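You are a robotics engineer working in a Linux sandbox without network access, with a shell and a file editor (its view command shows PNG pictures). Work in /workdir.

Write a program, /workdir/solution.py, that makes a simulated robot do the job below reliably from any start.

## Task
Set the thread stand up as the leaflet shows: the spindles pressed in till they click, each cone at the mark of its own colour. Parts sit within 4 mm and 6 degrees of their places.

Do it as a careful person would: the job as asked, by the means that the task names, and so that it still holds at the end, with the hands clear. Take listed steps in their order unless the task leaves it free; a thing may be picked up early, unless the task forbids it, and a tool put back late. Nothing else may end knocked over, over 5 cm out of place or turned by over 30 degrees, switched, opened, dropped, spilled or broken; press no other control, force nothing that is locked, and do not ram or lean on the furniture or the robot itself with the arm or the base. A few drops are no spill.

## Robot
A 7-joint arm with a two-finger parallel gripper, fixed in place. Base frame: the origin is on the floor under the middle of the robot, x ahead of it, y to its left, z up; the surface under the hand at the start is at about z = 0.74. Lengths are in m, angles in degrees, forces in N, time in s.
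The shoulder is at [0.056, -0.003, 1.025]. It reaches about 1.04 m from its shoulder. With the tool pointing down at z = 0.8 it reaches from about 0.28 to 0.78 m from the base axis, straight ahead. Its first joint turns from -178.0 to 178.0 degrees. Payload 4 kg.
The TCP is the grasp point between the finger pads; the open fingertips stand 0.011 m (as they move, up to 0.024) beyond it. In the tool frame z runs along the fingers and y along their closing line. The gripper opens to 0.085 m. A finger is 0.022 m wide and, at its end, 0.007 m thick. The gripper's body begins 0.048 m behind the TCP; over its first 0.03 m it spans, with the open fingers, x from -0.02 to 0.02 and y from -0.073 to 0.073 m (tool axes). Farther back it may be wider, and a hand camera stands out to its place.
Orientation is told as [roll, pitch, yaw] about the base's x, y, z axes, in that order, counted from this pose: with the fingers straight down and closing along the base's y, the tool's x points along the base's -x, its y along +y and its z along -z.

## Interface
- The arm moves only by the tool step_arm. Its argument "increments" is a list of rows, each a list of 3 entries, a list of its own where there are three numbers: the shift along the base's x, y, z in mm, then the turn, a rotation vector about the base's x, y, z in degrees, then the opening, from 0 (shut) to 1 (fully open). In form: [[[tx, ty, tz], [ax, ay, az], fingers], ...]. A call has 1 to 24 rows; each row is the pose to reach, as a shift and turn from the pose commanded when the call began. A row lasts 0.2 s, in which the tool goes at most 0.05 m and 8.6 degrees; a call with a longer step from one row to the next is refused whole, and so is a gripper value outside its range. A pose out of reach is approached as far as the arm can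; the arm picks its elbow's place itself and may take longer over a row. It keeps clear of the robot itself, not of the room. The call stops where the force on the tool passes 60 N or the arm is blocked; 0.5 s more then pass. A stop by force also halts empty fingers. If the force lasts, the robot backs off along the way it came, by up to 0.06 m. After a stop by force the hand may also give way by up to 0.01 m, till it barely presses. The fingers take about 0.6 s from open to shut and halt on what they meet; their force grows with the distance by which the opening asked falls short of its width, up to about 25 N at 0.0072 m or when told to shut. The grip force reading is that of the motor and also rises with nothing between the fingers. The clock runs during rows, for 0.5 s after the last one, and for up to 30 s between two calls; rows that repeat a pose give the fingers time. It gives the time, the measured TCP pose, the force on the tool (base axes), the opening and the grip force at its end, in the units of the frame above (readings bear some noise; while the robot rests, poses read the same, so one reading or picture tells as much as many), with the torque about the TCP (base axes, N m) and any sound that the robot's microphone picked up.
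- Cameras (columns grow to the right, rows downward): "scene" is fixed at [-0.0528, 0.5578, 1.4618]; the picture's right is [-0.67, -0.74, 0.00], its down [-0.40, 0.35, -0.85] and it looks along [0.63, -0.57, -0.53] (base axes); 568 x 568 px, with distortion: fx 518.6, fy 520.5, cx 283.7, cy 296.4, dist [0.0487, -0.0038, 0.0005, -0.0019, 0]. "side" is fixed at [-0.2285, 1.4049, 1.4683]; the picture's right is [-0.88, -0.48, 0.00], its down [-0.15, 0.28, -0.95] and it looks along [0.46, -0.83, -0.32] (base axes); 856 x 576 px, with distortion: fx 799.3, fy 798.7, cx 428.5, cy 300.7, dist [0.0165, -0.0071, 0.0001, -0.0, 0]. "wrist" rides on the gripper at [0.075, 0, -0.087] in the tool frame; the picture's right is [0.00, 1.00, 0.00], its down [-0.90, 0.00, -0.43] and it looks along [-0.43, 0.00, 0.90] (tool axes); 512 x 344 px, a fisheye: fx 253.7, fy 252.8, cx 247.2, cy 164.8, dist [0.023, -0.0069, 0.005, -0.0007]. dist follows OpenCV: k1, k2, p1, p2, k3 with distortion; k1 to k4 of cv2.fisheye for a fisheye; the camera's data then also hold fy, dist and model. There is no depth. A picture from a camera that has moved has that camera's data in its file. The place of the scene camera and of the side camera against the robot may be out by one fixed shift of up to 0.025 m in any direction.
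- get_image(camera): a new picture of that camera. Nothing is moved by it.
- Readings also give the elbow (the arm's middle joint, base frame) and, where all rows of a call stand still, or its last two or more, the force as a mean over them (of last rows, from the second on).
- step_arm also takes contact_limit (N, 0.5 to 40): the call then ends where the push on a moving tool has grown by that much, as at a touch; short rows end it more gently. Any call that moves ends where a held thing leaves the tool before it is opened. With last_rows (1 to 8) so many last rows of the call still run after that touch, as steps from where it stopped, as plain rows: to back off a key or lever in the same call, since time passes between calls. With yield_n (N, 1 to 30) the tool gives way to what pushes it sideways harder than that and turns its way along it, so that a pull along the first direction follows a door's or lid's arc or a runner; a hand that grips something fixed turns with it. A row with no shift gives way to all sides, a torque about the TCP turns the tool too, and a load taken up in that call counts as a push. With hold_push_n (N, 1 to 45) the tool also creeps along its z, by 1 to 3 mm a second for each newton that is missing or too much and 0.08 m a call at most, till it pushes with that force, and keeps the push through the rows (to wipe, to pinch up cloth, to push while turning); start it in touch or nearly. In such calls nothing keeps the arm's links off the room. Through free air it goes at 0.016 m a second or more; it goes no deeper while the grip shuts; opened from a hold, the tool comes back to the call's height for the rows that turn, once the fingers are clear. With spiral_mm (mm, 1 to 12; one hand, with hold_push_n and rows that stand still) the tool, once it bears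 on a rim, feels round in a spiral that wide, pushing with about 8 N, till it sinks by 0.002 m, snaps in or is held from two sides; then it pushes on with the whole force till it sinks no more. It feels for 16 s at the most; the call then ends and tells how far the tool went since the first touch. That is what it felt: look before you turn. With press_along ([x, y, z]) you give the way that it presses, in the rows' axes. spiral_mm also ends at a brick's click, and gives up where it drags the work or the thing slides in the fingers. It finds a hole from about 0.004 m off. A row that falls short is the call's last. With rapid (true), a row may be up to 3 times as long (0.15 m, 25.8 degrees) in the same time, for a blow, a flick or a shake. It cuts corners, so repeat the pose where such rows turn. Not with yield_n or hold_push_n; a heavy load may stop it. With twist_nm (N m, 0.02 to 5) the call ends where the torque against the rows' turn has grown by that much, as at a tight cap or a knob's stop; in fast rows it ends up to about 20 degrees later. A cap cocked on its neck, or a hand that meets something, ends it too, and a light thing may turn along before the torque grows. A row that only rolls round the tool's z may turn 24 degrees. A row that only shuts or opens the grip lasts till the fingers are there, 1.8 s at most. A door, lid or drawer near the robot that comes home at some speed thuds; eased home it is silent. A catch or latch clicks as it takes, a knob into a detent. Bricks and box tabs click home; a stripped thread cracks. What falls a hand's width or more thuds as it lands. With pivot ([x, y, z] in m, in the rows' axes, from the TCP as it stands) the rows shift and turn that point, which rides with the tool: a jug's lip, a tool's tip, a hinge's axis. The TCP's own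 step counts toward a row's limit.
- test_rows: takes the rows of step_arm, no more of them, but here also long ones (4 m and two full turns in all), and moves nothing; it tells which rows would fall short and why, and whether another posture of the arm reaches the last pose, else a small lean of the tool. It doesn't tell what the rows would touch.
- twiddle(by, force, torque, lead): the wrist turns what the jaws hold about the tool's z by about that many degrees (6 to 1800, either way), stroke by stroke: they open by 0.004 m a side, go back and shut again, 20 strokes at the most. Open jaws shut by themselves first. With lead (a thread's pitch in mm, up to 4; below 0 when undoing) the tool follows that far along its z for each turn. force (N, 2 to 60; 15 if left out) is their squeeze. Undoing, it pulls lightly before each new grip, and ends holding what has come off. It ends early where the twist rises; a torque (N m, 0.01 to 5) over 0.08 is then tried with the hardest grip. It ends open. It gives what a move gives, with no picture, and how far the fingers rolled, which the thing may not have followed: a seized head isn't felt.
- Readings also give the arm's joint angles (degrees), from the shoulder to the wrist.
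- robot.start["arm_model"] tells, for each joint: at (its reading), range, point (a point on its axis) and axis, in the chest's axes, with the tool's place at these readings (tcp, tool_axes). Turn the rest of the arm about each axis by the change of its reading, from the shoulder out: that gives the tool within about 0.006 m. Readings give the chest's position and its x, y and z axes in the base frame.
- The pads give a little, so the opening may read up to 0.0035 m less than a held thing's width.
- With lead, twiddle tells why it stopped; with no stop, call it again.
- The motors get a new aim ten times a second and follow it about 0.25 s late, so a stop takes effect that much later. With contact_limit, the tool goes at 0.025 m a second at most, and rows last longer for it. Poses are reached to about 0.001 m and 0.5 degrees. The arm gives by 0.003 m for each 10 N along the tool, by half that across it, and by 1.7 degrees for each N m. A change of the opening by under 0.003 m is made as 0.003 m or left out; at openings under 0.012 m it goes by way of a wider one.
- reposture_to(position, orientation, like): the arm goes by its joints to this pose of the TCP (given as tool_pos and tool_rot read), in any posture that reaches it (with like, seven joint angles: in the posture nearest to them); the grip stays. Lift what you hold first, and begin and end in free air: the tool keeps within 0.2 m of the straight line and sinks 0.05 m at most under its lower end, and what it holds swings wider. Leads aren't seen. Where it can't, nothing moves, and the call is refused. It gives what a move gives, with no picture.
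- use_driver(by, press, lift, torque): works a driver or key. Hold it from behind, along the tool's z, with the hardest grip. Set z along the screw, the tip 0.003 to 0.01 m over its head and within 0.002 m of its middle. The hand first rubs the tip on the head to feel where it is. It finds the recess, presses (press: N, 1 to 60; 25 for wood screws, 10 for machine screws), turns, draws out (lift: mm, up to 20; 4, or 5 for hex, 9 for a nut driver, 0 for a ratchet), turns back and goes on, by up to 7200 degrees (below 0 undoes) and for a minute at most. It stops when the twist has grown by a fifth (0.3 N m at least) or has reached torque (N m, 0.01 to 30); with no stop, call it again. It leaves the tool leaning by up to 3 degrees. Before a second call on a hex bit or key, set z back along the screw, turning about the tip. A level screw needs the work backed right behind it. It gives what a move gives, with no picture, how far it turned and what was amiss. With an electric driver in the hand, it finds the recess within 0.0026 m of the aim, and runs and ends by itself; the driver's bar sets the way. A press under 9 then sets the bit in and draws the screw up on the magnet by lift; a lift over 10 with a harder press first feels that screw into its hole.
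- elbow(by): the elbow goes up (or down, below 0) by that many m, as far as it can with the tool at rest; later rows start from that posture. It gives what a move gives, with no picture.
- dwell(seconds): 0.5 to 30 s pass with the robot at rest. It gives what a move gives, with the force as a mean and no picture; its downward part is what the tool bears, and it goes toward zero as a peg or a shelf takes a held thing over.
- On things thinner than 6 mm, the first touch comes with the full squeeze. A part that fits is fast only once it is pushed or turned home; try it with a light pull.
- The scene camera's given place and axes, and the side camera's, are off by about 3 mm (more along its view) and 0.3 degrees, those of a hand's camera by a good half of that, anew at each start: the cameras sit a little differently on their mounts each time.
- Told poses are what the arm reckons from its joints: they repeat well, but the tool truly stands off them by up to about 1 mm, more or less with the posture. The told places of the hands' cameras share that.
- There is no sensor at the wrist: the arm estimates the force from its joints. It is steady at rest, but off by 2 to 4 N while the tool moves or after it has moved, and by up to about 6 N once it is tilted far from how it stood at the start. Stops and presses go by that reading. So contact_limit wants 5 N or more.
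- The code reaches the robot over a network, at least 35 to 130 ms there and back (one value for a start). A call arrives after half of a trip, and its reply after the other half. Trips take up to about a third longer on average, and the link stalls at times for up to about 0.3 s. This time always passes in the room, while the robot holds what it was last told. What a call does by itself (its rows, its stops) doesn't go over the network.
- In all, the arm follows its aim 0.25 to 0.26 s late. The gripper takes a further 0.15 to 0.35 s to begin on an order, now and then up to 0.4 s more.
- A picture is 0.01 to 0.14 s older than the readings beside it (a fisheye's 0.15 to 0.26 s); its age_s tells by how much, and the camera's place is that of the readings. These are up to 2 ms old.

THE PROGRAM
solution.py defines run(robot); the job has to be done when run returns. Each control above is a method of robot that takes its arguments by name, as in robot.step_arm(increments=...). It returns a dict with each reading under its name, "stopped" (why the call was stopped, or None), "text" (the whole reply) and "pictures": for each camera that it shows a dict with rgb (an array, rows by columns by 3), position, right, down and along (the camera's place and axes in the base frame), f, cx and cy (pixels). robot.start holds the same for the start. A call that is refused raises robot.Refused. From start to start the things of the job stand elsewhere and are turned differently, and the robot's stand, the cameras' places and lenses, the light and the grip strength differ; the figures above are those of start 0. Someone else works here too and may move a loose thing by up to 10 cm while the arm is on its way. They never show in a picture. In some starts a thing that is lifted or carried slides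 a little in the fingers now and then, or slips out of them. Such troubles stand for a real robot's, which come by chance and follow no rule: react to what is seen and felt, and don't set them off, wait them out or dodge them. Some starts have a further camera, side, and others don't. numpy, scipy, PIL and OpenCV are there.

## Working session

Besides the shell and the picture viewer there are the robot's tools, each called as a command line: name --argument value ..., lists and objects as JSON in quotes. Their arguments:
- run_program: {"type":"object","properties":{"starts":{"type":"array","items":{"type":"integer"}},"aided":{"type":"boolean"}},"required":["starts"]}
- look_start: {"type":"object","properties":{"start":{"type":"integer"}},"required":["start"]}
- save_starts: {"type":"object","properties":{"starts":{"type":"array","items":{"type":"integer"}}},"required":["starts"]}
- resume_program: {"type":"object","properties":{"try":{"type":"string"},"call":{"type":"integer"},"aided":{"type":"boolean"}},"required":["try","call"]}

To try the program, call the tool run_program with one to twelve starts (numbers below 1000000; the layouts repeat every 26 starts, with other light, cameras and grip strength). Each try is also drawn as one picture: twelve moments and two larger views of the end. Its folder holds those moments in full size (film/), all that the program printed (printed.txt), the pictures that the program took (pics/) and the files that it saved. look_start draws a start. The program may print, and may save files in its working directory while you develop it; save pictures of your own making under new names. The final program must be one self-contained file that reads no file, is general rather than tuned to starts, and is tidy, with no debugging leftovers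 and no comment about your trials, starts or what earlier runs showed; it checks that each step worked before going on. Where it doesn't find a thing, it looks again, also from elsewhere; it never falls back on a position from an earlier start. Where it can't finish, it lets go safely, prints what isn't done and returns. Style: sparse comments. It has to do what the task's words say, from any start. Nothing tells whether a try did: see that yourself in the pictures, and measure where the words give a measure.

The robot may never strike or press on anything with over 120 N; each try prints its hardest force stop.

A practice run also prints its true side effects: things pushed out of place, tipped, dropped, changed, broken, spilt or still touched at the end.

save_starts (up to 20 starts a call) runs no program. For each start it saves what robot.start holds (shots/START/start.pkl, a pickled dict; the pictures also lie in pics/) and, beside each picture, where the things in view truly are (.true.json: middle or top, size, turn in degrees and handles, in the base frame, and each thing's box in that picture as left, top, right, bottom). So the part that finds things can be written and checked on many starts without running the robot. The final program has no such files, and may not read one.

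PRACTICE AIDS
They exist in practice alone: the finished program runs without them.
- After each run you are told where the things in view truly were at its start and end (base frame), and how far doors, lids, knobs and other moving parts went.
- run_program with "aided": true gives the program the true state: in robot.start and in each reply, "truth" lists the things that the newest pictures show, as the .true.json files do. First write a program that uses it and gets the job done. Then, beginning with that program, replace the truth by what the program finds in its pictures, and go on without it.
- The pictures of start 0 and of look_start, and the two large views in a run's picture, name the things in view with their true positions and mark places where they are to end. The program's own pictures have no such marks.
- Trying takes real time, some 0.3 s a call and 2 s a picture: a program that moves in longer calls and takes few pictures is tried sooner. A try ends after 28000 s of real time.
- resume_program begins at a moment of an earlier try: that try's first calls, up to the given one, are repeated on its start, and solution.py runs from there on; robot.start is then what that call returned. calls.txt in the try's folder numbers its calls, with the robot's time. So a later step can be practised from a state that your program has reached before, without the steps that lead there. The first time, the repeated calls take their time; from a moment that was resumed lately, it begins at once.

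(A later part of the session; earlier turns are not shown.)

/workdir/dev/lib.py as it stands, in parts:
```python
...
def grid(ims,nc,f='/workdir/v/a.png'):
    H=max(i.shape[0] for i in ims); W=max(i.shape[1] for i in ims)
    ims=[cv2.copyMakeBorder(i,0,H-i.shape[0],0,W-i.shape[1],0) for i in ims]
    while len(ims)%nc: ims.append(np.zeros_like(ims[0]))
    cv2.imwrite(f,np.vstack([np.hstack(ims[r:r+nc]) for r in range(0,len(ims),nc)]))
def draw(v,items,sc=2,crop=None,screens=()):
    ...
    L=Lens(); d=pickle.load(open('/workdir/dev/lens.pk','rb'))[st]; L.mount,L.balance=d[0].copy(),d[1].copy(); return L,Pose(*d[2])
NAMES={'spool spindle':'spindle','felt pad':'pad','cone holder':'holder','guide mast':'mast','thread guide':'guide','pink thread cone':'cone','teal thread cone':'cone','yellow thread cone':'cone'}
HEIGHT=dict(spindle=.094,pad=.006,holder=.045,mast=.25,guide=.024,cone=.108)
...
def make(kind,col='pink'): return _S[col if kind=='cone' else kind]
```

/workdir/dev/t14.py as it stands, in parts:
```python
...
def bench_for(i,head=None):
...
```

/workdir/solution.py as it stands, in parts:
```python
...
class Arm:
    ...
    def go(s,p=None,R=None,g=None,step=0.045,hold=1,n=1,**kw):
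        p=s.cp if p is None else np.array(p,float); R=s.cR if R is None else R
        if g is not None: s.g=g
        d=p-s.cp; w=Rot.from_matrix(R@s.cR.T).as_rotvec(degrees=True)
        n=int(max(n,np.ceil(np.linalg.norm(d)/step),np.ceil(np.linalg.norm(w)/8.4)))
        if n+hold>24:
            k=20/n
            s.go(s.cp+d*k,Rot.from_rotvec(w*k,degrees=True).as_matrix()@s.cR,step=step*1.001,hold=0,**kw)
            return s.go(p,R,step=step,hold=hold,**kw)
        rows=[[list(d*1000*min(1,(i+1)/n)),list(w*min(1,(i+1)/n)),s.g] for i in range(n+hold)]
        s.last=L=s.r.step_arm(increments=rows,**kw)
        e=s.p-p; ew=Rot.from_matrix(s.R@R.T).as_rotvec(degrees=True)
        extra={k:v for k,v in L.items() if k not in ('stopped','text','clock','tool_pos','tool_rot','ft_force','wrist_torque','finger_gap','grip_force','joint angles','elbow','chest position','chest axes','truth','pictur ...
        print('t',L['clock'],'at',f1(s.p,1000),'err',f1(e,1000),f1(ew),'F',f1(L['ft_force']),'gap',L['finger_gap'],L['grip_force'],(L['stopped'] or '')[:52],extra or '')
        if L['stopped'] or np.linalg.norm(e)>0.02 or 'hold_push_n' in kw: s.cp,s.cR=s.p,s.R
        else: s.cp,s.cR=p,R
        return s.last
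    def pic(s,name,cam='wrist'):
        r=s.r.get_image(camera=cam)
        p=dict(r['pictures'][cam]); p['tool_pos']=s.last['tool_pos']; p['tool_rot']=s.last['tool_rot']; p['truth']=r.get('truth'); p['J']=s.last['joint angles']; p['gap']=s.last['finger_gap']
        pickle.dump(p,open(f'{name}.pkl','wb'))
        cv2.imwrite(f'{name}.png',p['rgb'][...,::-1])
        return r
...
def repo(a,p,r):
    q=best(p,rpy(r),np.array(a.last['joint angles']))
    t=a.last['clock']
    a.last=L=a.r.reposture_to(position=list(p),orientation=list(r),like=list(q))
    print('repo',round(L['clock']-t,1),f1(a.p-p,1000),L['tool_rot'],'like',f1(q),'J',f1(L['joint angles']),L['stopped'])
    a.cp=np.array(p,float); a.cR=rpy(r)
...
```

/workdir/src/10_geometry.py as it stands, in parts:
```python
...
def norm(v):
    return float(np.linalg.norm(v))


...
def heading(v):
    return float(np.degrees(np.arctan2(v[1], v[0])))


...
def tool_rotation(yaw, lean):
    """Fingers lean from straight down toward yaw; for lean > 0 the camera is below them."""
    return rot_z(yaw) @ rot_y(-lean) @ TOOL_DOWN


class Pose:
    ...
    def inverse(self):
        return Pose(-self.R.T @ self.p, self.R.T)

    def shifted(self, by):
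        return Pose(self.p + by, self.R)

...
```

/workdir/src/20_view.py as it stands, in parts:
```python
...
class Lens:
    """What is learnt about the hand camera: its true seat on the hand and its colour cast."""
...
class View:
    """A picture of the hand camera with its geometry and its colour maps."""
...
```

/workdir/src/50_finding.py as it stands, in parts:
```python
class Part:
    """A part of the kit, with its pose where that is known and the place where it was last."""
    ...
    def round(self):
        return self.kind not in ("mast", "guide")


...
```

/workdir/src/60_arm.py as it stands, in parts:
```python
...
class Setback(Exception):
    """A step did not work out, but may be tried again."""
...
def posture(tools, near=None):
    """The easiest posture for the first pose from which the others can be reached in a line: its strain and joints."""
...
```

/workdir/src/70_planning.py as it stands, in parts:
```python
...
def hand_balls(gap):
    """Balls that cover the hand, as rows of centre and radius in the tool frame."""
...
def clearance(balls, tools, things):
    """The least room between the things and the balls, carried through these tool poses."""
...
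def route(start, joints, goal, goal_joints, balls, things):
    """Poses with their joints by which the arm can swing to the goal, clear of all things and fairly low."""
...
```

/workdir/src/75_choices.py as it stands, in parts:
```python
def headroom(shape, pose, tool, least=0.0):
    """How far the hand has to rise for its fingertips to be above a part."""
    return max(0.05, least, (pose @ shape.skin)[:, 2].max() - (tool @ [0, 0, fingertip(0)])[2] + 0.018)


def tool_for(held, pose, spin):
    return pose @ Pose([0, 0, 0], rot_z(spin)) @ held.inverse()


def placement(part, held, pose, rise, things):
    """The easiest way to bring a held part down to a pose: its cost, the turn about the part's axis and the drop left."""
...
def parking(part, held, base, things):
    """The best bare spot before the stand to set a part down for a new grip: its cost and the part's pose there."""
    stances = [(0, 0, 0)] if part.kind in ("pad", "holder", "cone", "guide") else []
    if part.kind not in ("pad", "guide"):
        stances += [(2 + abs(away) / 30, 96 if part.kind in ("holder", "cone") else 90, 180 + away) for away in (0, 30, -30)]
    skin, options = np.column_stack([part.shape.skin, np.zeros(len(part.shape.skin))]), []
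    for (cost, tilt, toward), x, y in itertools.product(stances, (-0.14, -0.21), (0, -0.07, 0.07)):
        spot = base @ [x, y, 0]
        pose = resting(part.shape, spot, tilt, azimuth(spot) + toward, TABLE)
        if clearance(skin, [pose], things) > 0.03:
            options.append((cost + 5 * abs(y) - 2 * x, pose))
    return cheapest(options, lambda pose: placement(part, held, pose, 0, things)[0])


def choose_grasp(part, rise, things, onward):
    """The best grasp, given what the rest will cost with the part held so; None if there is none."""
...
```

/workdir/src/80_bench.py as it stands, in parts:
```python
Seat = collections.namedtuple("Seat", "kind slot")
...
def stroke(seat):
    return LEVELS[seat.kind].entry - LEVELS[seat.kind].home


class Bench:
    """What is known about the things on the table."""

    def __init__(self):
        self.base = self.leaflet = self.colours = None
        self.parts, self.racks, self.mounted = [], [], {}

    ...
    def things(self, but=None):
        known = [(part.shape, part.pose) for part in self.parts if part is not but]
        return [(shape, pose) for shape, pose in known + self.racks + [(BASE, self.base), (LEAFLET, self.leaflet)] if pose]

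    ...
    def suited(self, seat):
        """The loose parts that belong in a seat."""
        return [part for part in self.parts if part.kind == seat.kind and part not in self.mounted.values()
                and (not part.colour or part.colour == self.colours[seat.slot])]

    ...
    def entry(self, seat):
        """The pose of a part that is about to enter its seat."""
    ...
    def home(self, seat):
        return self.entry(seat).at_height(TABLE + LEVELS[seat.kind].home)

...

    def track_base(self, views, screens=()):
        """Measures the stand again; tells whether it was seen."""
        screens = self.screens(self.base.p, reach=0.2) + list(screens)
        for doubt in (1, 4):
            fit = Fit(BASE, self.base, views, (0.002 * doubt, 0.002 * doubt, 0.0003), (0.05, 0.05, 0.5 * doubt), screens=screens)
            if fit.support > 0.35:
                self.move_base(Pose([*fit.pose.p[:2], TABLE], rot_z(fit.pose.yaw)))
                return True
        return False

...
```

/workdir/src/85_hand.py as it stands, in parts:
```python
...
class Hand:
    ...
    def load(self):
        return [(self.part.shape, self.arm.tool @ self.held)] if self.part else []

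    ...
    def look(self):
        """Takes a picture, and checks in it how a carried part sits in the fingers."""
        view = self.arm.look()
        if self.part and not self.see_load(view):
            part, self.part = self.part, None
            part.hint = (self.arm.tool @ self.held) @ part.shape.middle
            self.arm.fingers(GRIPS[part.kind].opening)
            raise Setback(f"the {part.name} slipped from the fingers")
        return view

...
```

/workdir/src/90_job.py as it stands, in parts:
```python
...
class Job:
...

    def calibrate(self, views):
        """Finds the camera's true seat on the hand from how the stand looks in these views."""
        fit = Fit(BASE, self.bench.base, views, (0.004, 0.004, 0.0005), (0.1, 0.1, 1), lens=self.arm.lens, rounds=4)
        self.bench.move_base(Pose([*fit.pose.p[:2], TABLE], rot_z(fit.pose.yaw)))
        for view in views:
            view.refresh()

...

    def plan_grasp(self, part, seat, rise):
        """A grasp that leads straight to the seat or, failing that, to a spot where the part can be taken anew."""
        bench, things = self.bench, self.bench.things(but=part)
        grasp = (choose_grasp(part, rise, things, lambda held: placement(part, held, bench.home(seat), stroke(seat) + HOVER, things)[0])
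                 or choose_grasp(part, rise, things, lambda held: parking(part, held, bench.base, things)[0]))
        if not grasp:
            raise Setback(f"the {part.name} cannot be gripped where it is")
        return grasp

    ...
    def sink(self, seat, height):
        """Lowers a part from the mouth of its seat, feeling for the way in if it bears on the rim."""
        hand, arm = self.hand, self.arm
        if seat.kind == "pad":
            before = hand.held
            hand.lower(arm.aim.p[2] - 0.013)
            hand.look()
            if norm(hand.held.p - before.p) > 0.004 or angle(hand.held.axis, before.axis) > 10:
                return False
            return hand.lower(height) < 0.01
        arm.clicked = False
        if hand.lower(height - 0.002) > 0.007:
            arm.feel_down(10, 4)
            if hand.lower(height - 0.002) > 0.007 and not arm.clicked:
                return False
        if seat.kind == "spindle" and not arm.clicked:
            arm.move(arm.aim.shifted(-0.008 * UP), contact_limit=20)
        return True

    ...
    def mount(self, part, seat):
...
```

```bash
cd /workdir; python3 - <<'E'
p='src/75_choices.py'; s=open(p).read()
s=s.replace("""        stances += [(2 + abs(away) / 30, 96 if part.kind in ("holder", "cone") else 90, 180 + away) for away in (0, 30, -30)]""","""        tilt = 96 if part.kind in ("holder", "cone") else 90
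        stances += [(cost, tilt, way * toward) for cost, toward in ((2, 90), (3, 120), (3, 60)) for way in (1, -1)]""")
open(p,'w').write(s)
E
cat > dev/t16.py <<'E'
from t14 import *
for i in map(int,sys.argv[1:]):
  res=[]
  for head in range(0,360,30):
    B=bench_for(i,head)
    part=[p for p in B.parts if p.pose.tilt>30][0]
    for seat in SEATS[:12]:
        p=B.suited(seat)[0]
        if p is part: myseat=seat; continue
        p.pose=B.home(seat); B.mounted[seat]=p
    seat=myseat; things=B.things(but=part); t0=time.time()
    sk=np.column_stack([part.shape.skin,np.zeros(len(part.shape.skin))])
    if clearance(sk,[part.pose],things)<-0.004: res.append(f'{head}:x'); continue
    g=choose_grasp(part,0,things,lambda h:placement(part,h,B.home(seat),stroke(seat)+HOVER,things)[0]); how='D'
    if not g: how='P'; g=choose_grasp(part,0,things,lambda h:parking(part,h,B.base,things)[0])
    if not g: res.append(f'{head}:NONE'); continue
    tool=g.pose@g.held.inverse(); lift=headroom(part.shape,g.pose,tool); ab=tool.shifted(lift*UP)
    aim=Pose([.55,0,.95],tool_rotation(20,15)); q=posture([aim])[1]; qa=posture([ab,tool],q)[1]; balls=hand_balls(.066)
    r1=route(aim,q,ab,qa,balls,B.things()) if qa is not None else None
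    room=clearance(balls,[tool.shifted(z*UP) for z in np.linspace(0,lift,5)],things)
    skin=g.held@part.shape.skin; b2=np.vstack([hand_balls(.045),np.column_stack([skin,np.full(len(skin),.003)])])
    pose,rise=(B.home(seat),stroke(seat)+HOVER) if how=='D' else (parking(part,g.held,B.base,things)[1],.04)
    c,(spin,drop)=placement(part,g.held,pose,rise,things)
    end=tool_for(g.held,pose,spin); hov=tool_for(g.held,pose.shifted(rise*UP),spin); qh=posture([hov,end],qa)[1]
    r2=route(ab,qa,hov,qh,b2,things) if qh is not None and qa is not None else None
    res.append(f"{head}:{how}{g.lean}/r{room*1e3:.0f}"+('' if r1 else '!R1')+('' if r2 else '!R2'))
  print(i,' '.join(res),flush=True)
E
cd dev; (OMP_NUM_THREADS=1 python3 t16.py 6 9 12 14 > /tmp/a.txt 2>&1 & OMP_NUM_THREADS=1 python3 t16.py 15 17 18 20 > /tmp/b.txt 2>&1; wait); cat /tmp/a.txt /tmp/b.txt
```

```text
6 0:D40/r50 30:D40/r50 60:D30/r50 90:D15/r50 120:D15/r50 150:D10/r50 180:D10/r50 210:D10/r26 240:D15/r32 270:D10/r33 300:D15/r50 330:D30/r50
9 0:P110/r50 30:P110/r50 60:P110/r50 90:D65/r50 120:D50/r50 150:D45/r50 180:D45/r50 210:D45/r50 240:D45/r47 270:D45/r50 300:D65/r50 330:P105/r50
12 0:P100/r50 30:P100/r50 60:P90/r50 90:D60/r50 120:D45/r50 150:D45/r50 180:D45/r50 210:D45/r50 240:D45/r25 270:D45/r46 300:D60/r31 330:P85/r50
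14 0:P-125/r3 30:P-105/r3 60:P-110/r3 90:D65/r5 120:D45/r4 150:D60/r12 180:D65/r7 210:D60/r10 240:D55/r4 270:P75/r4 300:P-110/r3 330:P-105/r3
15 0:P105/r50 30:P110/r50 60:P95/r50 90:D60/r50 120:D45/r50 150:D45/r50 180:D45/r50 210:D45/r50 240:D45/r36 270:D45/r50 300:D50/r23 330:P90/r50
17 0:P105/r15 30:P95/r19 60:P90/r27 90:D55/r50 120:D45/r50 150:D45/r50 180:D45/r42 210:D50/r24 240:D45/r12 270:D50/r18 300:D65/r16 330:P90/r19
18 0:P105/r18 30:P95/r19 60:P85/r26 90:D55/r46 120:D45/r50 150:D45/r50 180:D45/r42 210:D50/r21 240:D55/r14 270:D50/r19 300:D65/r16 330:P95/r25
20 0:P105/r4 30:P85/r5 60:P-100/r4 90:D60/r3 120:D45/r5 150:D60/r14 180:D65/r5 210:D65/r11 240:D50/r3 270:P125/r3 300:P-100/r4 330:P85/r5
```

```bash
cd /workdir; python3 - <<'E'
p='src/80_bench.py'; s=open(p).read()
s=s.replace('''        """Measures the stand again; tells whether it was seen."""''','''        """Measures the stand again; False if the views show that it is not where it was."""''')
s=s.replace('''screens=screens)
            if fit.support > 0.35:
''','''screens=screens)
            if fit.lengths.max() < 250:
                return True
            if fit.support > 0.35:
''')
open(p,'w').write(s)
E
cat > dev/debug.py <<'E'


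# ---- debug wrapper ----
import pickle, sys, time, traceback
_NAMES={'spool spindle':'spindle','felt pad':'pad','cone holder':'holder','guide mast':'mast','thread guide':'guide','pink thread cone':'pink cone','teal thread cone':'teal cone','yellow thread cone':'yellow cone'}
class _D: truth=[]; n=0; calls=0; job=None; clock=0; log=None; short=[]
def _f(v,k=1000,d=1): return ','.join(f'{x*k:.{d}f}' for x in np.atleast_1d(v))
def _log(*a): print(*a,file=_D.log)
def _mid(part,pose): return pose@(np.array([-0.0285,0,0.012]) if part.kind=='guide' else part.shape.middle)
def _err(part,pose):
    if pose is None: return 'None'
    T=[t for t in _D.truth if _NAMES.get(t['name'])==part.name]; m=_mid(part,pose)
    s=f'at {_f(m)} tilt {pose.tilt:.1f}'+(f' yaw {pose.yaw:.1f}' if not part.round else '')+(f' head {heading(pose.axis):.0f}' if pose.tilt>10 else '')
    if not T: return s
    t=min(T,key=lambda t:norm(np.array(t['centre'])-m))
    return s+f" ERR {_f(m-t['centre'])} truetilt {t.get('tilt')}"+(f" trueyaw {t['yaw']+90}" if not part.round else '')
def _wrap(cls,name,after=None,before=None):
    old=getattr(cls,name)
    def new(self,*a,**k):
        if before: before(self,*a,**k)
        r=old(self,*a,**k)
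        if after: after(self,r,*a,**k)
        return r
    setattr(cls,name,new)
class _Robot:
    def __init__(s,r): s.r=r; s.start=r.start; s.Refused=r.Refused
    def __getattr__(s,n):
        f=getattr(s.r,n)
        def call(**k):
            _D.calls+=1
            try: L=f(**k)
            except s.r.Refused as e: _log('      REFUSED',n,str(e)[:200]); raise
            if n=='get_image':
                T=L.get('truth') or []; _D.truth=[t for t in (T['things'] if isinstance(T,dict) else T) if 'centre' in t]
            else:
                _D.clock=L['clock']; o={a:b for a,b in k.items() if a not in('increments','position','orientation','like')}
                ex={a:b for a,b in L.items() if a in('heard','the tool went since the first touch') or 'out of reach' in a}
                _log(f"      #{_D.calls} t{L['clock']:.0f} {n[:4]} {_f(L['tool_pos'])} r {_f(L['tool_rot'],1,0)} F {_f(L['ft_force'],1,0)} gap {L['finger_gap']*1e3:.1f}",o or '',ex or '',(L['stopped'] or '')[:70],('dq '+_f(np.abs(np.array(L['joint angles'])-k['like']).max(),1,0)) if 'like' in k else '')
            return L
        return call
def _pp(p): return None if p is None else (p.p,p.R)
def _saw(arm,v):
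    _D.n+=1; J=_D.job; B=J.bench; H=J.hand
    d=dict(v.shot); d.update(tool_pos=v.tool.p,tool_R=v.tool.R,gap=v.gap,truth=_D.truth,mount=arm.lens.mount.copy(),balance=arm.lens.balance,J=arm.joints,base=_pp(B.base),leaflet=_pp(B.leaflet),
        parts=[(p.kind,p.colour,_pp(p.pose)) for p in B.parts],mounted={tuple(s):B.parts.index(p) for s,p in B.mounted.items()},held=H.part and (B.parts.index(H.part),_pp(H.held),_pp(H.grasp.held),H.grasp.height))
    pickle.dump(d,open(f'v{_D.n:03d}.pkl','wb')); _log(f'    pic v{_D.n:03d} #{_D.calls}')
_wrap(Arm,'look',_saw)
_wrap(Bench,'track',lambda s,f,part,*a:_log('  track',part.name,f'proof {f.proof:.2f} by',_f(f.by_view,1,2),'len',_f(f.lengths,1,0),_err(part,f.pose),'' if part.pose else 'LOST'))
_wrap(Bench,'track_base',lambda s,r,*a:_log('  base',r,_f(s.base.p[:2]),f'{s.base.yaw:.2f}',f'sup {_D.fit.support:.2f} len',_f(_D.fit.lengths,1,0)))
_wrap(Fit,'__init__',lambda s,*a,**k:setattr(_D,'fit',s))
_wrap(Bench,'detect',lambda s,r,views,lost:[_log('  detect',p.name,_err(p,p.pose)) for p in lost])
_wrap(Hand,'see_load',lambda s,r,v:_log('  load',r,f'sup {_D.fit.support:.2f}','foot moved',_f(s.held.p-s.grasp.held.p),_err(s.part,v.tool@s.held),'foot',_f((v.tool@s.held).p)))
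_wrap(Hand,'go',lambda s,r,goal,*a:r or _log('  go failed',_f(goal.p),f'room {s.room(goal)*1e3:.0f}'))
_wrap(Job,'calibrate',lambda s,r,v:_log('calib',len(v),_f(s.arm.lens.mount),'base',_f(s.bench.base.p[:2]),f'{s.bench.base.yaw:.2f} sup {_D.fit.support:.2f}',s.bench.leaflet and _f(s.bench.leaflet.p)))
_wrap(Job,'plan_grasp',lambda s,g,part,*a:_log(' plan',part.name,'lean',g.lean,'h',g.height,_err(part,part.pose)))
_wrap(Job,'mount',lambda s,r,part,seat:_log(' done',seat,seat in s.bench.mounted,'clicked',s.arm.clicked),lambda s,part,seat:_log('== mount',part.name,tuple(seat),'try',part.tries,'t',_D.clock,'call',_D.calls))
_wrap(Job,'sink',lambda s,r,seat,h:_log(' sink',r,f'short {(s.arm.tool.p[2]-h)*1e3:.1f}'),lambda s,seat,h:_log(' sink from entry',_f(s.bench.entry(seat).p)))
for _n in ('park','search','inspect','let_go'): _wrap(Job,_n,None,lambda s,*a,_n=_n:(_log('==',_n,*[p.name for p in a],'call',_D.calls),_D.short.append(_n) if _n in('park','search') else 0))
_wrap(Hand,'press',None,lambda s,*a:(_log(' press'),_D.short.append('press')))
_wrap(Arm,'feel_down',None,lambda s,*a:_D.short.append('spiral'))
_wrap(Job,'__init__',lambda s,*a:setattr(_D,'job',s))
Setback.__init__=lambda s,m:(Exception.__init__(s,m),_log('!! SETBACK',m,'call',_D.calls))[0]
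_run=run
def run(robot):
    _D.log=open('log.txt','w',buffering=1); t0=time.process_time()
    try: _run(_Robot(robot))
    except Exception: traceback.print_exc(file=_D.log); print(traceback.format_exc()[-600:])
    print('t',_D.clock,'pics',_D.n,'cpu',round(time.process_time()-t0),dict(collections.Counter(_D.short)))
E
cat > dev/build.sh <<'E'
#!/bin/sh
cd /workdir
if [ "$1" = final ]; then cat src/*.py > solution.py; else cat src/*.py dev/debug.py > solution.py; fi
python3 -c "import ast;ast.parse(open('solution.py').read())" && wc -l solution.py
E
chmod +x dev/build.sh; cp solution.py dev/exp007.py; dev/build.sh; python3 -c "import solution"; python3 -m pyflakes solution.py 2>/dev/null | head
cat >> dev/lib.py <<'E'
def _P(x): return None if x is None else Pose(*x)
def rv(run,n,lens=None):
    """view n of a run made with dev/debug.py"""
    d=pickle.load(open(f'/workdir/runs/{run}/v{n:03d}.pkl','rb'))
    if lens is None: lens=Lens(); lens.mount,lens.balance=d['mount'].copy(),d['balance'].copy()
    v=View(d,lens,Pose(d['tool_pos'],d['tool_R']),d['gap']); v.name=f'v{n:03d}'; v.truth=d['truth']; return v
def bench_of(v):
    d=v.shot; B=Bench(); B.base,B.leaflet,B.colours=_P(d['base']),_P(d['leaflet']),COLOURS
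    for k,c,p in d['parts']: P=Part(k,make(k,c),c); P.pose=_P(p); B.parts.append(P)
    B.mounted={Seat(*s):B.parts[i] for s,i in d['mounted'].items()}; return B
def items_of(v):
    B=bench_of(v); it=B.things(); h=v.shot['held']
    if h: it.append((B.parts[h[0]].shape,v.tool@_P(h[1])))
    return it
E
cat > dev/show.py <<'E'
# show.py run scale ncols n1 n2 ... ; n<0: without overlay
from lib import *
run,sc,nc=sys.argv[1],float(sys.argv[2]),int(sys.argv[3]); ims=[]
for n in map(int,sys.argv[4:]):
    v=rv(run,abs(n)); ims.append(draw(v,items_of(v) if n>0 else [],sc))
grid(ims,nc)
E
```

```text
1599 solution.py
```

run_program --starts '[1,9]' --aided true

```text
start 1: the program ran to its end; ended at 504 s after 363 calls; force stops 0; side effects: none; picture: runs/008_start1/film.png
truly, at the start (base frame, m): guide mast middle [0.66, -0.434, 0.871], turned -94.0 degrees; thread guide middle [0.568, -0.488, 0.758], turned -94.0 degrees; felt pad middle [0.547, 0.269, 0.758], turned -102.0 degrees; cone holder middle [0.683, 0.322, 0.762], turned -142.0 degrees; teal thread cone middle [0.719, 0.201, 0.8], turned -13.0 degrees; felt pad middle [0.53, 0.191, 0.758], turned -102.0 degrees; cone holder middle [0.636, 0.202, 0.768], turned 127.0 degrees; pink thread cone middle [0.69, 0.089, 0.8], turned 61.0 degrees; felt pad middle [0.514, 0.113, 0.758], turned -102.0 degrees; cone holder middle [0.506, 0.008, 0.762], turned 15.0 degrees; yellow thread cone middle [0.792, 0.294, 0.794], turned -17.0 degrees; spool spindle middle [0.501, -0.414, 0.793], turned -94.0 degrees; spool spindle middle [0.497, -0.484, 0.793], turned -94.0 degrees; spool spindle middle [0.493, -0.554, 0.793], turned -94.0 degrees; thread stand base middle [0.628, -0.15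, 0.763], turned -90.0 degrees
truly, at the end (base frame, m): guide mast middle [0.66, -0.433, 0.871], turned -94.0 degrees; thread guide middle [0.568, -0.488, 0.758], turned -94.0 degrees; felt pad middle [0.614, -0.05, 0.763], turned -137.0 degrees; cone holder middle [0.613, -0.051, 0.788], turned -171.0 degrees; teal thread cone middle [0.614, -0.051, 0.82], turned -42.0 degrees; felt pad middle [0.614, -0.15, 0.763], turned -152.0 degrees; cone holder middle [0.615, -0.15, 0.788], turned 93.0 degrees; pink thread cone middle [0.616, -0.15, 0.82], turned 41.0 degrees; felt pad middle [0.614, -0.25, 0.763], turned -161.0 degrees; cone holder middle [0.614, -0.251, 0.788], turned -35.0 degrees; yellow thread cone middle [0.393, 0.22, 0.763], turned 90.0 degrees; spool spindle middle [0.614, -0.05, 0.793], turned -54.0 degrees; spool spindle middle [0.614, -0.15, 0.793], turned -64.0 degrees; spool spindle middle [0.614, -0.25, 0.793], turned -61.0 degrees; cone tray middle [0.633, 0.169, 0.752], turned -102.0 degrees; yellow napkin middle [0.545, 0.538, 0.754], its own corners [[0.605, 0.629, 0.752], [0.556, 0.574, 0.741], [0.474, 0.428, 0.742], [0.518, 0.603, 0.741]], 29% lying open
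Trying again: the yellow cone slipped from the fingers.
Trying again: there is no way to the place of the cone at the yellow mark.
Trying again: there is no way to set the yellow cone down.
Trying again: there is no way to set the yellow cone down.
Trying again: there is no way to set the yellow cone down.
Trying again: there is no way to set the yellow cone down.
Trying again: there is no way to set the yellow cone down.
Trying again: there is no way to set the yellow cone down.
Trying again: there is no way to set the yellow cone down.
Trying again: there is no way to set the yellow cone down.
Trying again: there is no way to set the yellow cone down.
Giving up: there is no way to set the yellow cone down.
Not done: cone at the yellow mark, mast, guide.
t 504.0 pics 120 cpu 60 {'spiral': 1, 'search': 1, 'park': 11}

start 9: the program ran to its end; ended at 151 s after 90 calls; force stops 0; side effects: none; picture: runs/008_start9/film.png
truly, at the start (base frame, m): guide mast middle [0.705, -0.38, 0.871], turned -91.0 degrees; thread guide middle [0.615, -0.438, 0.758], turned -91.0 degrees; felt pad middle [0.597, 0.32, 0.758], turned -102.0 degrees; cone holder middle [0.657, 0.371, 0.762], turned 78.0 degrees; teal thread cone middle [0.766, 0.202, 0.8], turned -102.0 degrees; felt pad middle [0.581, 0.241, 0.758], turned -102.0 degrees; cone holder middle [0.643, 0.247, 0.768], turned 81.0 degrees; pink thread cone middle [0.749, 0.123, 0.8], turned -102.0 degrees; felt pad middle [0.565, 0.163, 0.758], turned -102.0 degrees; cone holder middle [0.536, -0.005, 0.762], turned 153.0 degrees; yellow thread cone middle [0.764, 0.274, 0.769], turned 55.0 degrees; spool spindle middle [0.545, -0.367, 0.793], turned -91.0 degrees; spool spindle middle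 [0.544, -0.437, 0.793], turned -91.0 degrees; spool spindle middle [0.542, -0.507, 0.793], turned -91.0 degrees
truly, at the end (base frame, m): guide mast middle [0.705, -0.38, 0.871], turned -91.0 degrees; thread guide middle [0.615, -0.438, 0.758], turned -91.0 degrees; felt pad middle [0.597, 0.32, 0.758], turned -102.0 degrees; cone holder middle [0.657, 0.371, 0.762], turned 78.0 degrees; teal thread cone middle [0.766, 0.202, 0.8], turned -102.0 degrees; felt pad middle [0.581, 0.241, 0.758], turned -102.0 degrees; cone holder middle [0.643, 0.247, 0.768], turned 81.0 degrees; pink thread cone middle [0.749, 0.123, 0.8], turned -102.0 degrees; felt pad middle [0.565, 0.163, 0.758], turned -102.0 degrees; cone holder middle [0.536, -0.005, 0.762], turned 153.0 degrees; yellow thread cone middle [0.764, 0.274, 0.769], turned 55.0 degrees; spool spindle middle [0.664, 0.0, 0.793], turned -61.0 degrees; spool spindle middle [0.664, -0.1, 0.793], turned -53.0 degrees; spool spindle middle [0.542, -0.507, 0.793], turned -91.0 degrees; thread stand base middle [0.678, -0.1, 0.763], turned -90.0 degrees; leaflet middle [0.927, -0.119, 0.873], turned -90.0 degrees
Trying again: the spindle cannot be gripped where it is.
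Trying again: the spindle cannot be gripped where it is.
Trying again: the spindle cannot be gripped where it is.
Trying again: the spindle cannot be gripped where it is.
Trying again: the spindle cannot be gripped where it is.
Trying again: the spindle cannot be gripped where it is.
Trying again: the spindle cannot be gripped where it is.
Trying again: the spindle cannot be gripped where it is.
Trying again: the spindle cannot be gripped where it is.
Trying again: the spindle cannot be gripped where it is.
Trying again: the spindle cannot be gripped where it is.
Giving up: the spindle cannot be gripped where it is.
Not done: spindle at the yellow mark, pad at the yellow mark, pad at the pink mark, pad at the teal mark, holder at the yellow mark, holder at the pink mark, holder at the teal mark, cone at the yellow mark, cone at the pink mark, cone at the teal mark, mast, guide.
t 151.1 pics 28 cpu 39 {'spiral': 1}
```

```bash
cd /workdir; head -150 runs/008_start1/log.txt | cut -c1-170
```

```text
      #1 t1 step 432.3,-156.1,1133.6 r 0,0,-0 F -0,0,-0 gap 85.3    
      #2 t5 repo 275.6,-406.0,1070.5 r -0,-12,-47 F -1,1,-0 gap 85.3    dq 0
    pic v001 #3
      #4 t7 repo 402.1,-308.1,1069.8 r 0,-12,-27 F -0,1,1 gap 85.3    dq 1
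    pic v002 #5
      #6 t8 repo 486.5,-172.4,1069.8 r 0,-12,-7 F -1,0,1 gap 85.3    dq 2
    pic v003 #7
      #8 t10 repo 520.3,0.5,1069.9 r -0,-12,15 F -0,0,1 gap 85.3    dq 0
    pic v004 #9
      #10 t12 repo 492.2,157.7,1070.3 r -0,-12,35 F 0,-1,0 gap 85.3    dq 0
    pic v005 #11
      #12 t14 repo 412.6,295.9,1070.2 r 0,-12,55 F 1,0,0 gap 85.3    dq 1
    pic v006 #13
calib 6 0.9,-0.2,3.3,2.2,-2.3,0.6 base 614.0,-151.5 -0.13 sup 0.77 None
  detect yellow cone at 793.8,292.1,793.3 tilt 0.2 ERR 1.8,-1.9,-0.7 truetilt 0
  detect pink cone at 691.0,87.0,800.2 tilt 0.2 ERR 1.0,-2.0,0.2 truetilt 0
  detect teal cone at 720.6,199.3,799.2 tilt 0.2 ERR 1.6,-1.7,-0.8 truetilt 0
  detect holder at 684.5,321.2,761.1 tilt 0.1 ERR 1.5,-0.8,-0.9 truetilt 0
  detect holder at 636.9,200.2,767.6 tilt 0.0 ERR 0.9,-1.8,-0.4 truetilt 0
  detect holder at 506.3,7.2,762.5 tilt 0.1 ERR 0.3,-0.8,0.5 truetilt 0
  detect pad at 548.0,268.3,756.9 tilt 0.8 ERR 1.0,-0.7,-1.1 truetilt 0
  detect pad at 531.2,190.0,757.2 tilt 1.8 ERR 1.2,-1.0,-0.8 truetilt 0
  detect pad at 514.4,111.9,757.9 tilt 0.7 ERR 0.4,-1.1,-0.1 truetilt 0
  detect guide at 566.4,-489.4,758.7 tilt 0.0 yaw -3.7 ERR -1.6,-1.4,0.7 truetilt 0 trueyaw -4.0
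  detect mast at 659.5,-435.1,870.7 tilt 0.2 yaw -3.5 ERR -0.5,-1.1,-0.3 truetilt 0 trueyaw -4.0
  detect spindle at 500.5,-414.8,790.7 tilt 0.1 ERR -0.5,-0.8,-2.3 truetilt 0
  detect spindle at 491.8,-555.1,791.0 tilt 0.1 ERR -1.2,-1.1,-2.0 truetilt 0
  detect spindle at 496.2,-484.5,792.9 tilt 0.1 ERR -0.8,-0.5,-0.1 truetilt 0
      #14 t34 repo 613.8,-151.8,920.2 r 0,-0,5 F 0,1,1 gap 85.3    dq 1
    pic v007 #15
      #16 t41 repo 556.8,-155.8,842.2 r 0,-35,5 F -0,0,1 gap 85.3    dq 2
    pic v008 #17
      #18 t48 repo 614.5,-151.7,840.4 r 0,0,5 F -1,0,1 gap 85.3    dq 3
    pic v009 #19
      #20 t53 repo 611.3,-165.4,839.2 r 0,-10,80 F 0,0,1 gap 85.3    dq 1
    pic v010 #21
      #22 t56 repo 579.7,-134.9,841.9 r 0,25,155 F -1,0,0 gap 85.3    dq 2
    pic v011 #23
      #24 t60 repo 613.9,-151.6,909.6 r 0,-0,154 F -2,-0,-0 gap 85.3    dq 0
    pic v012 #25
calib 12 -0.0,-0.9,3.1,1.2,1.9,-0.6 base 613.8,-150.1 0.01 sup 0.79 780.0,-152.0,744.8
== mount spindle ('spindle', 2) try 1 t 59.9 call 25
      #26 t63 step 613.8,-151.6,909.7 r 0,-0,154 F -2,-0,-0 gap 30.4    
 plan spindle lean 15 h 0.08 at 500.5,-414.8,790.7 tilt 0.1 ERR -0.5,-0.8,-2.3 truetilt 0
      #27 t71 repo 513.7,-377.1,902.9 r 0,-15,-20 F 0,0,-0 gap 30.4    dq 3
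    pic v013 #28
      #29 t72 step 500.1,-414.6,877.5 r 0,-15,-20 F -0,1,1 gap 30.4    
    pic v014 #30
  track spindle proof 0.43 by 0.45,0.43 len 167,200 at 501.9,-414.0,791.9 tilt 0.3 ERR 0.9,-0.0,-1.1 truetilt 0 
      #31 t73 step 501.1,-413.7,878.5 r 0,-15,-20 F -2,1,0 gap 30.4    
      #32 t76 step 501.0,-413.7,826.8 r 0,-15,-20 F -1,-0,1 gap 30.4 {'contact_limit': 8}   
    pic v015 #33
  track spindle proof 0.42 by 0.43,0.40,0.42 len 168,202,306 at 501.2,-413.5,793.4 tilt 0.5 ERR 0.2,0.5,0.4 truetilt 0 
      #34 t78 step 501.0,-413.7,826.8 r 0,-15,-20 F -1,0,1 gap 8.7    
      #35 t80 step 501.1,-413.9,878.6 r 0,-15,-20 F 0,-0,-1 gap 8.7    
    pic v016 #36
  load True sup 0.59 foot moved 1.4,0.2,-0.0 at 500.6,-413.4,844.8 tilt 0.5 ERR -0.4,0.6,-0.2 truetilt 0 foot 500.3,-413.2,797.8
      #37 t82 repo 613.9,-50.0,866.1 r 0,-16,20 F 1,-1,2 gap 8.7    dq 0
    pic v017 #38
  load True sup 0.74 foot moved 0.9,-0.3,-0.1 at 613.8,-50.1,832.5 tilt 0.1 ERR -0.2,-0.1,0.5 truetilt 0 foot 613.8,-50.0,785.5
  base True 614.2,-149.6 0.07 sup 0.84 len 1063
      #39 t84 step 613.8,-49.6,846.4 r 0,-16,20 F -0,-0,3 gap 8.7    
    pic v018 #40
  load True sup 0.67 foot moved 1.3,-0.1,-0.2 at 613.6,-49.7,812.8 tilt 0.3 ERR -0.4,0.3,-0.2 truetilt 0 foot 613.3,-49.6,765.8
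  base True 614.2,-150.0 0.09 sup 0.73 len 1050,1088
      #41 t85 step 613.7,-49.8,844.4 r 0,-16,20 F -0,-0,2 gap 8.7    
 sink from entry 614.0,-50.0,760.0
      #42 t86 step 614.3,-49.9,838.2 r 0,-16,20 F -1,2,-0 gap 8.7 {'contact_limit': 6}  stopped in row 1: the force on the tool changed by as much as was aske 
      #43 t88 step 614.5,-50.0,828.1 r 0,-16,20 F -0,0,0 gap 8.7 {'contact_limit': 6}  stopped in row 2: the force on the tool changed by as much as was aske 
      #44 t89 step 614.2,-49.9,826.8 r 0,-16,20 F -6,0,13 gap 8.7 {'contact_limit': 20} {'heard': 'snap'}  
 sink True short 0.2
      #45 t90 step 614.1,-49.9,826.8 r 0,-16,20 F -0,0,1 gap 29.5    
      #46 t92 step 614.9,-49.8,873.4 r 0,-16,20 F -0,-0,0 gap 29.5    
    pic v019 #47
      #48 t93 step 600.7,-11.9,898.5 r 0,-16,20 F -0,0,1 gap 29.5    
    pic v020 #49
  base True 614.3,-150.2 0.05 sup 0.85 len 1064,919
  track spindle proof 0.66 by 0.66,0.66 len 215,180 at 613.2,-50.4,794.3 tilt 0.1 ERR -0.8,-0.4,1.3 truetilt 0 
 done Seat(kind='spindle', slot=2) True clicked True
== mount spindle ('spindle', 1) try 1 t 93.1 call 49
      #50 t94 step 600.8,-12.2,898.2 r 0,-16,20 F -0,0,1 gap 29.5    
 plan spindle lean 15 h 0.08 at 496.2,-484.5,792.9 tilt 0.1 ERR -0.8,-0.5,-0.1 truetilt 0
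      #51 t97 repo 508.8,-446.6,904.4 r 0,-15,-20 F -1,-0,1 gap 29.5    dq 0
    pic v021 #52
      #53 t99 step 495.4,-484.1,879.3 r 0,-15,-20 F -0,-0,0 gap 29.5    
    pic v022 #54
  track spindle proof 0.40 by 0.39,0.44 len 167,200 at 497.0,-483.1,793.5 tilt 0.5 ERR -0.0,0.9,0.5 truetilt 0 
      #55 t100 step 496.4,-483.4,879.8 r 0,-15,-20 F -1,-2,-0 gap 29.5    
      #56 t103 step 496.4,-483.0,828.5 r 0,-15,-20 F -1,1,2 gap 29.5 {'contact_limit': 8}   
    pic v023 #57
  track spindle proof 0.41 by 0.39,0.41,0.41 len 166,200,301 at 497.2,-483.4,793.3 tilt 0.5 ERR 0.2,0.6,0.3 truetilt 0 
      #58 t104 step 496.2,-483.2,828.7 r 0,-16,-20 F -0,-0,1 gap 8.7    
      #59 t106 step 496.3,-482.6,880.3 r 0,-16,-20 F -0,1,-1 gap 8.7    
    pic v024 #60
  load True sup 0.53 foot moved 1.5,-0.0,0.0 at 496.7,-482.6,844.5 tilt 0.5 ERR -0.3,0.4,0.5 truetilt 0 foot 496.4,-482.4,797.5
      #61 t108 repo 612.9,-150.1,867.6 r 0,-16,10 F -0,1,1 gap 8.7    dq 2
    pic v025 #62
  load True sup 0.53 foot moved 0.5,-0.1,-0.8 at 613.9,-149.8,832.8 tilt 0.4 ERR -1.1,0.2,0.8 truetilt 1 foot 614.1,-149.6,785.8
  base True 613.7,-150.0 -0.01 sup 0.83 len 1209
      #63 t110 step 613.1,-150.4,847.6 r 0,-16,10 F 1,-0,2 gap 8.7    
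    pic v026 #64
  load True sup 0.57 foot moved 1.3,-0.1,-0.3 at 613.6,-150.3,812.1 tilt 0.5 ERR -0.4,-0.3,0.1 truetilt 0 foot 613.2,-150.4,765.1
  base True 613.8,-150.1 0.03 sup 0.82 len 1207,1230
      #65 t111 step 612.8,-150.5,846.6 r 0,-16,10 F 1,0,0 gap 8.7    
 sink from entry 613.8,-150.1,760.0
      #66 t112 step 612.9,-150.4,840.0 r 0,-16,10 F -0,0,0 gap 8.7 {'contact_limit': 6}  stopped in row 1: the force on the tool changed by as much as was aske 
      #67 t114 step 613.0,-150.3,829.1 r 0,-16,10 F -1,1,1 gap 8.7 {'contact_limit': 6} {'heard': 'snap'} stopped in row 2: the force on the tool changed by as much as wa
 sink True short 0.6
      #68 t115 step 613.6,-150.6,829.5 r 0,-16,10 F -0,0,2 gap 29.5    
      #69 t117 step 613.1,-150.7,880.4 r 0,-16,10 F -1,-2,1 gap 29.5    
    pic v027 #70
      #71 t118 step 606.1,-110.9,905.7 r 0,-16,10 F 1,-0,2 gap 29.5    
    pic v028 #72
  base True 613.9,-150.1 0.07 sup 0.83 len 1250,1134
  track spindle proof 0.42 by 0.40,0.47 len 201,168 at 614.8,-150.1,792.0 tilt 0.3 ERR 0.8,-0.1,-1.0 truetilt 0 
 done Seat(kind='spindle', slot=1) True clicked True
== mount spindle ('spindle', 0) try 1 t 118.0 call 72
      #73 t119 step 606.2,-111.0,905.5 r 0,-16,10 F 1,-0,2 gap 29.5    
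 plan spindle lean 15 h 0.08 at 491.8,-555.1,791.0 tilt 0.1 ERR -0.2,-2.1,-2.0 truetilt 0
      #74 t122 repo 511.0,-520.3,902.3 r 0,-15,-30 F -0,0,0 gap 29.5    dq 1
    pic v029 #75
      #76 t123 step 491.4,-555.0,876.9 r 0,-15,-30 F -0,-1,-0 gap 29.5    
    pic v030 #77
  track spindle proof 0.34 by 0.33,0.38 len 174,212 at 488.9,-551.3,797.0 tilt 0.4 ERR -3.1,1.7,4.0 truetilt 0 
 plan spindle lean 15 h 0.08 at 488.9,-551.3,797.0 tilt 0.4 ERR -3.1,1.7,4.0 truetilt 0
      #78 t125 step 508.0,-516.0,909.1 r -0,-15,-30 F -1,1,0 gap 29.5    
    pic v031 #79
      #80 t126 step 488.4,-551.4,883.8 r -0,-15,-30 F -2,1,1 gap 29.5    
    pic v032 #81
  track spindle proof 0.37 by 0.36,0.40 len 161,191 at 491.9,-553.3,792.4 tilt 0.2 ERR -0.1,-0.3,-0.6 truetilt 0 
      #82 t128 step 490.9,-552.7,878.9 r 0,-15,-30 F -1,-0,1 gap 29.5    
      #83 t130 step 491.1,-552.4,827.0 r 0,-15,-30 F -1,-0,1 gap 29.5 {'contact_limit': 8}   
    pic v033 #84
  track spindle proof 0.38 by 0.35,0.35,0.47 len 162,192,306 at 491.2,-552.4,793.9 tilt 0.2 ERR -0.8,0.6,0.9 truetilt 0 
      #85 t132 step 491.2,-552.4,827.4 r 0,-15,-30 F -1,-1,1 gap 8.7    
      #86 t134 step 491.3,-553.2,879.1 r 0,-15,-30 F -2,2,0 gap 8.7    
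    pic v034 #87
  load True sup 0.42 foot moved 0.0,0.4,0.1 at 491.6,-552.9,845.6 tilt 0.3 ERR -1.4,1.1,0.6 truetilt 0 foot 491.8,-552.8,798.6
      #88 t136 repo 614.5,-250.0,866.2 r -0,-15,0 F -0,1,2 gap 8.7    dq 1
    pic v035 #89
  load True sup 0.73 foot moved 0.5,-0.0,0.3 at 614.3,-250.2,832.3 tilt 0.3 ERR -1.7,-0.2,1.3 truetilt 0 foot 614.1,-250.3,785.3
  base True 613.4,-149.5 0.01 sup 0.73 len 1156
      #90 t137 step 613.6,-249.4,846.7 r -0,-16,0 F 1,-0,0 gap 8.7    
    pic v036 #91
  load True sup 0.65 foot moved 0.2,0.1,0.1 at 613.7,-249.4,813.0 tilt 0.3 ERR -1.3,0.6,1.0 truetilt 0 foot 613.9,-249.5,766.0
  base True 613.5,-149.8 0.04 sup 0.70 len 1148,1180
      #92 t138 step 613.6,-249.3,844.6 r -0,-15,0 F -0,2,-1 gap 8.7    
 sink from entry 613.6,-249.8,760.0
      #93 t140 step 613.0,-249.4,839.1 r -0,-15,0 F -0,-1,2 gap 8.7 {'contact_limit': 6}  stopped in row 1: the force on the tool changed by as much as was aske 
      #94 t141 step 613.4,-249.4,839.1 r -0,-16,0 F -1,1,2 gap 8.7 {'contact_limit': 6}  stopped in row 1: the force on the tool changed by as much as was aske 
```

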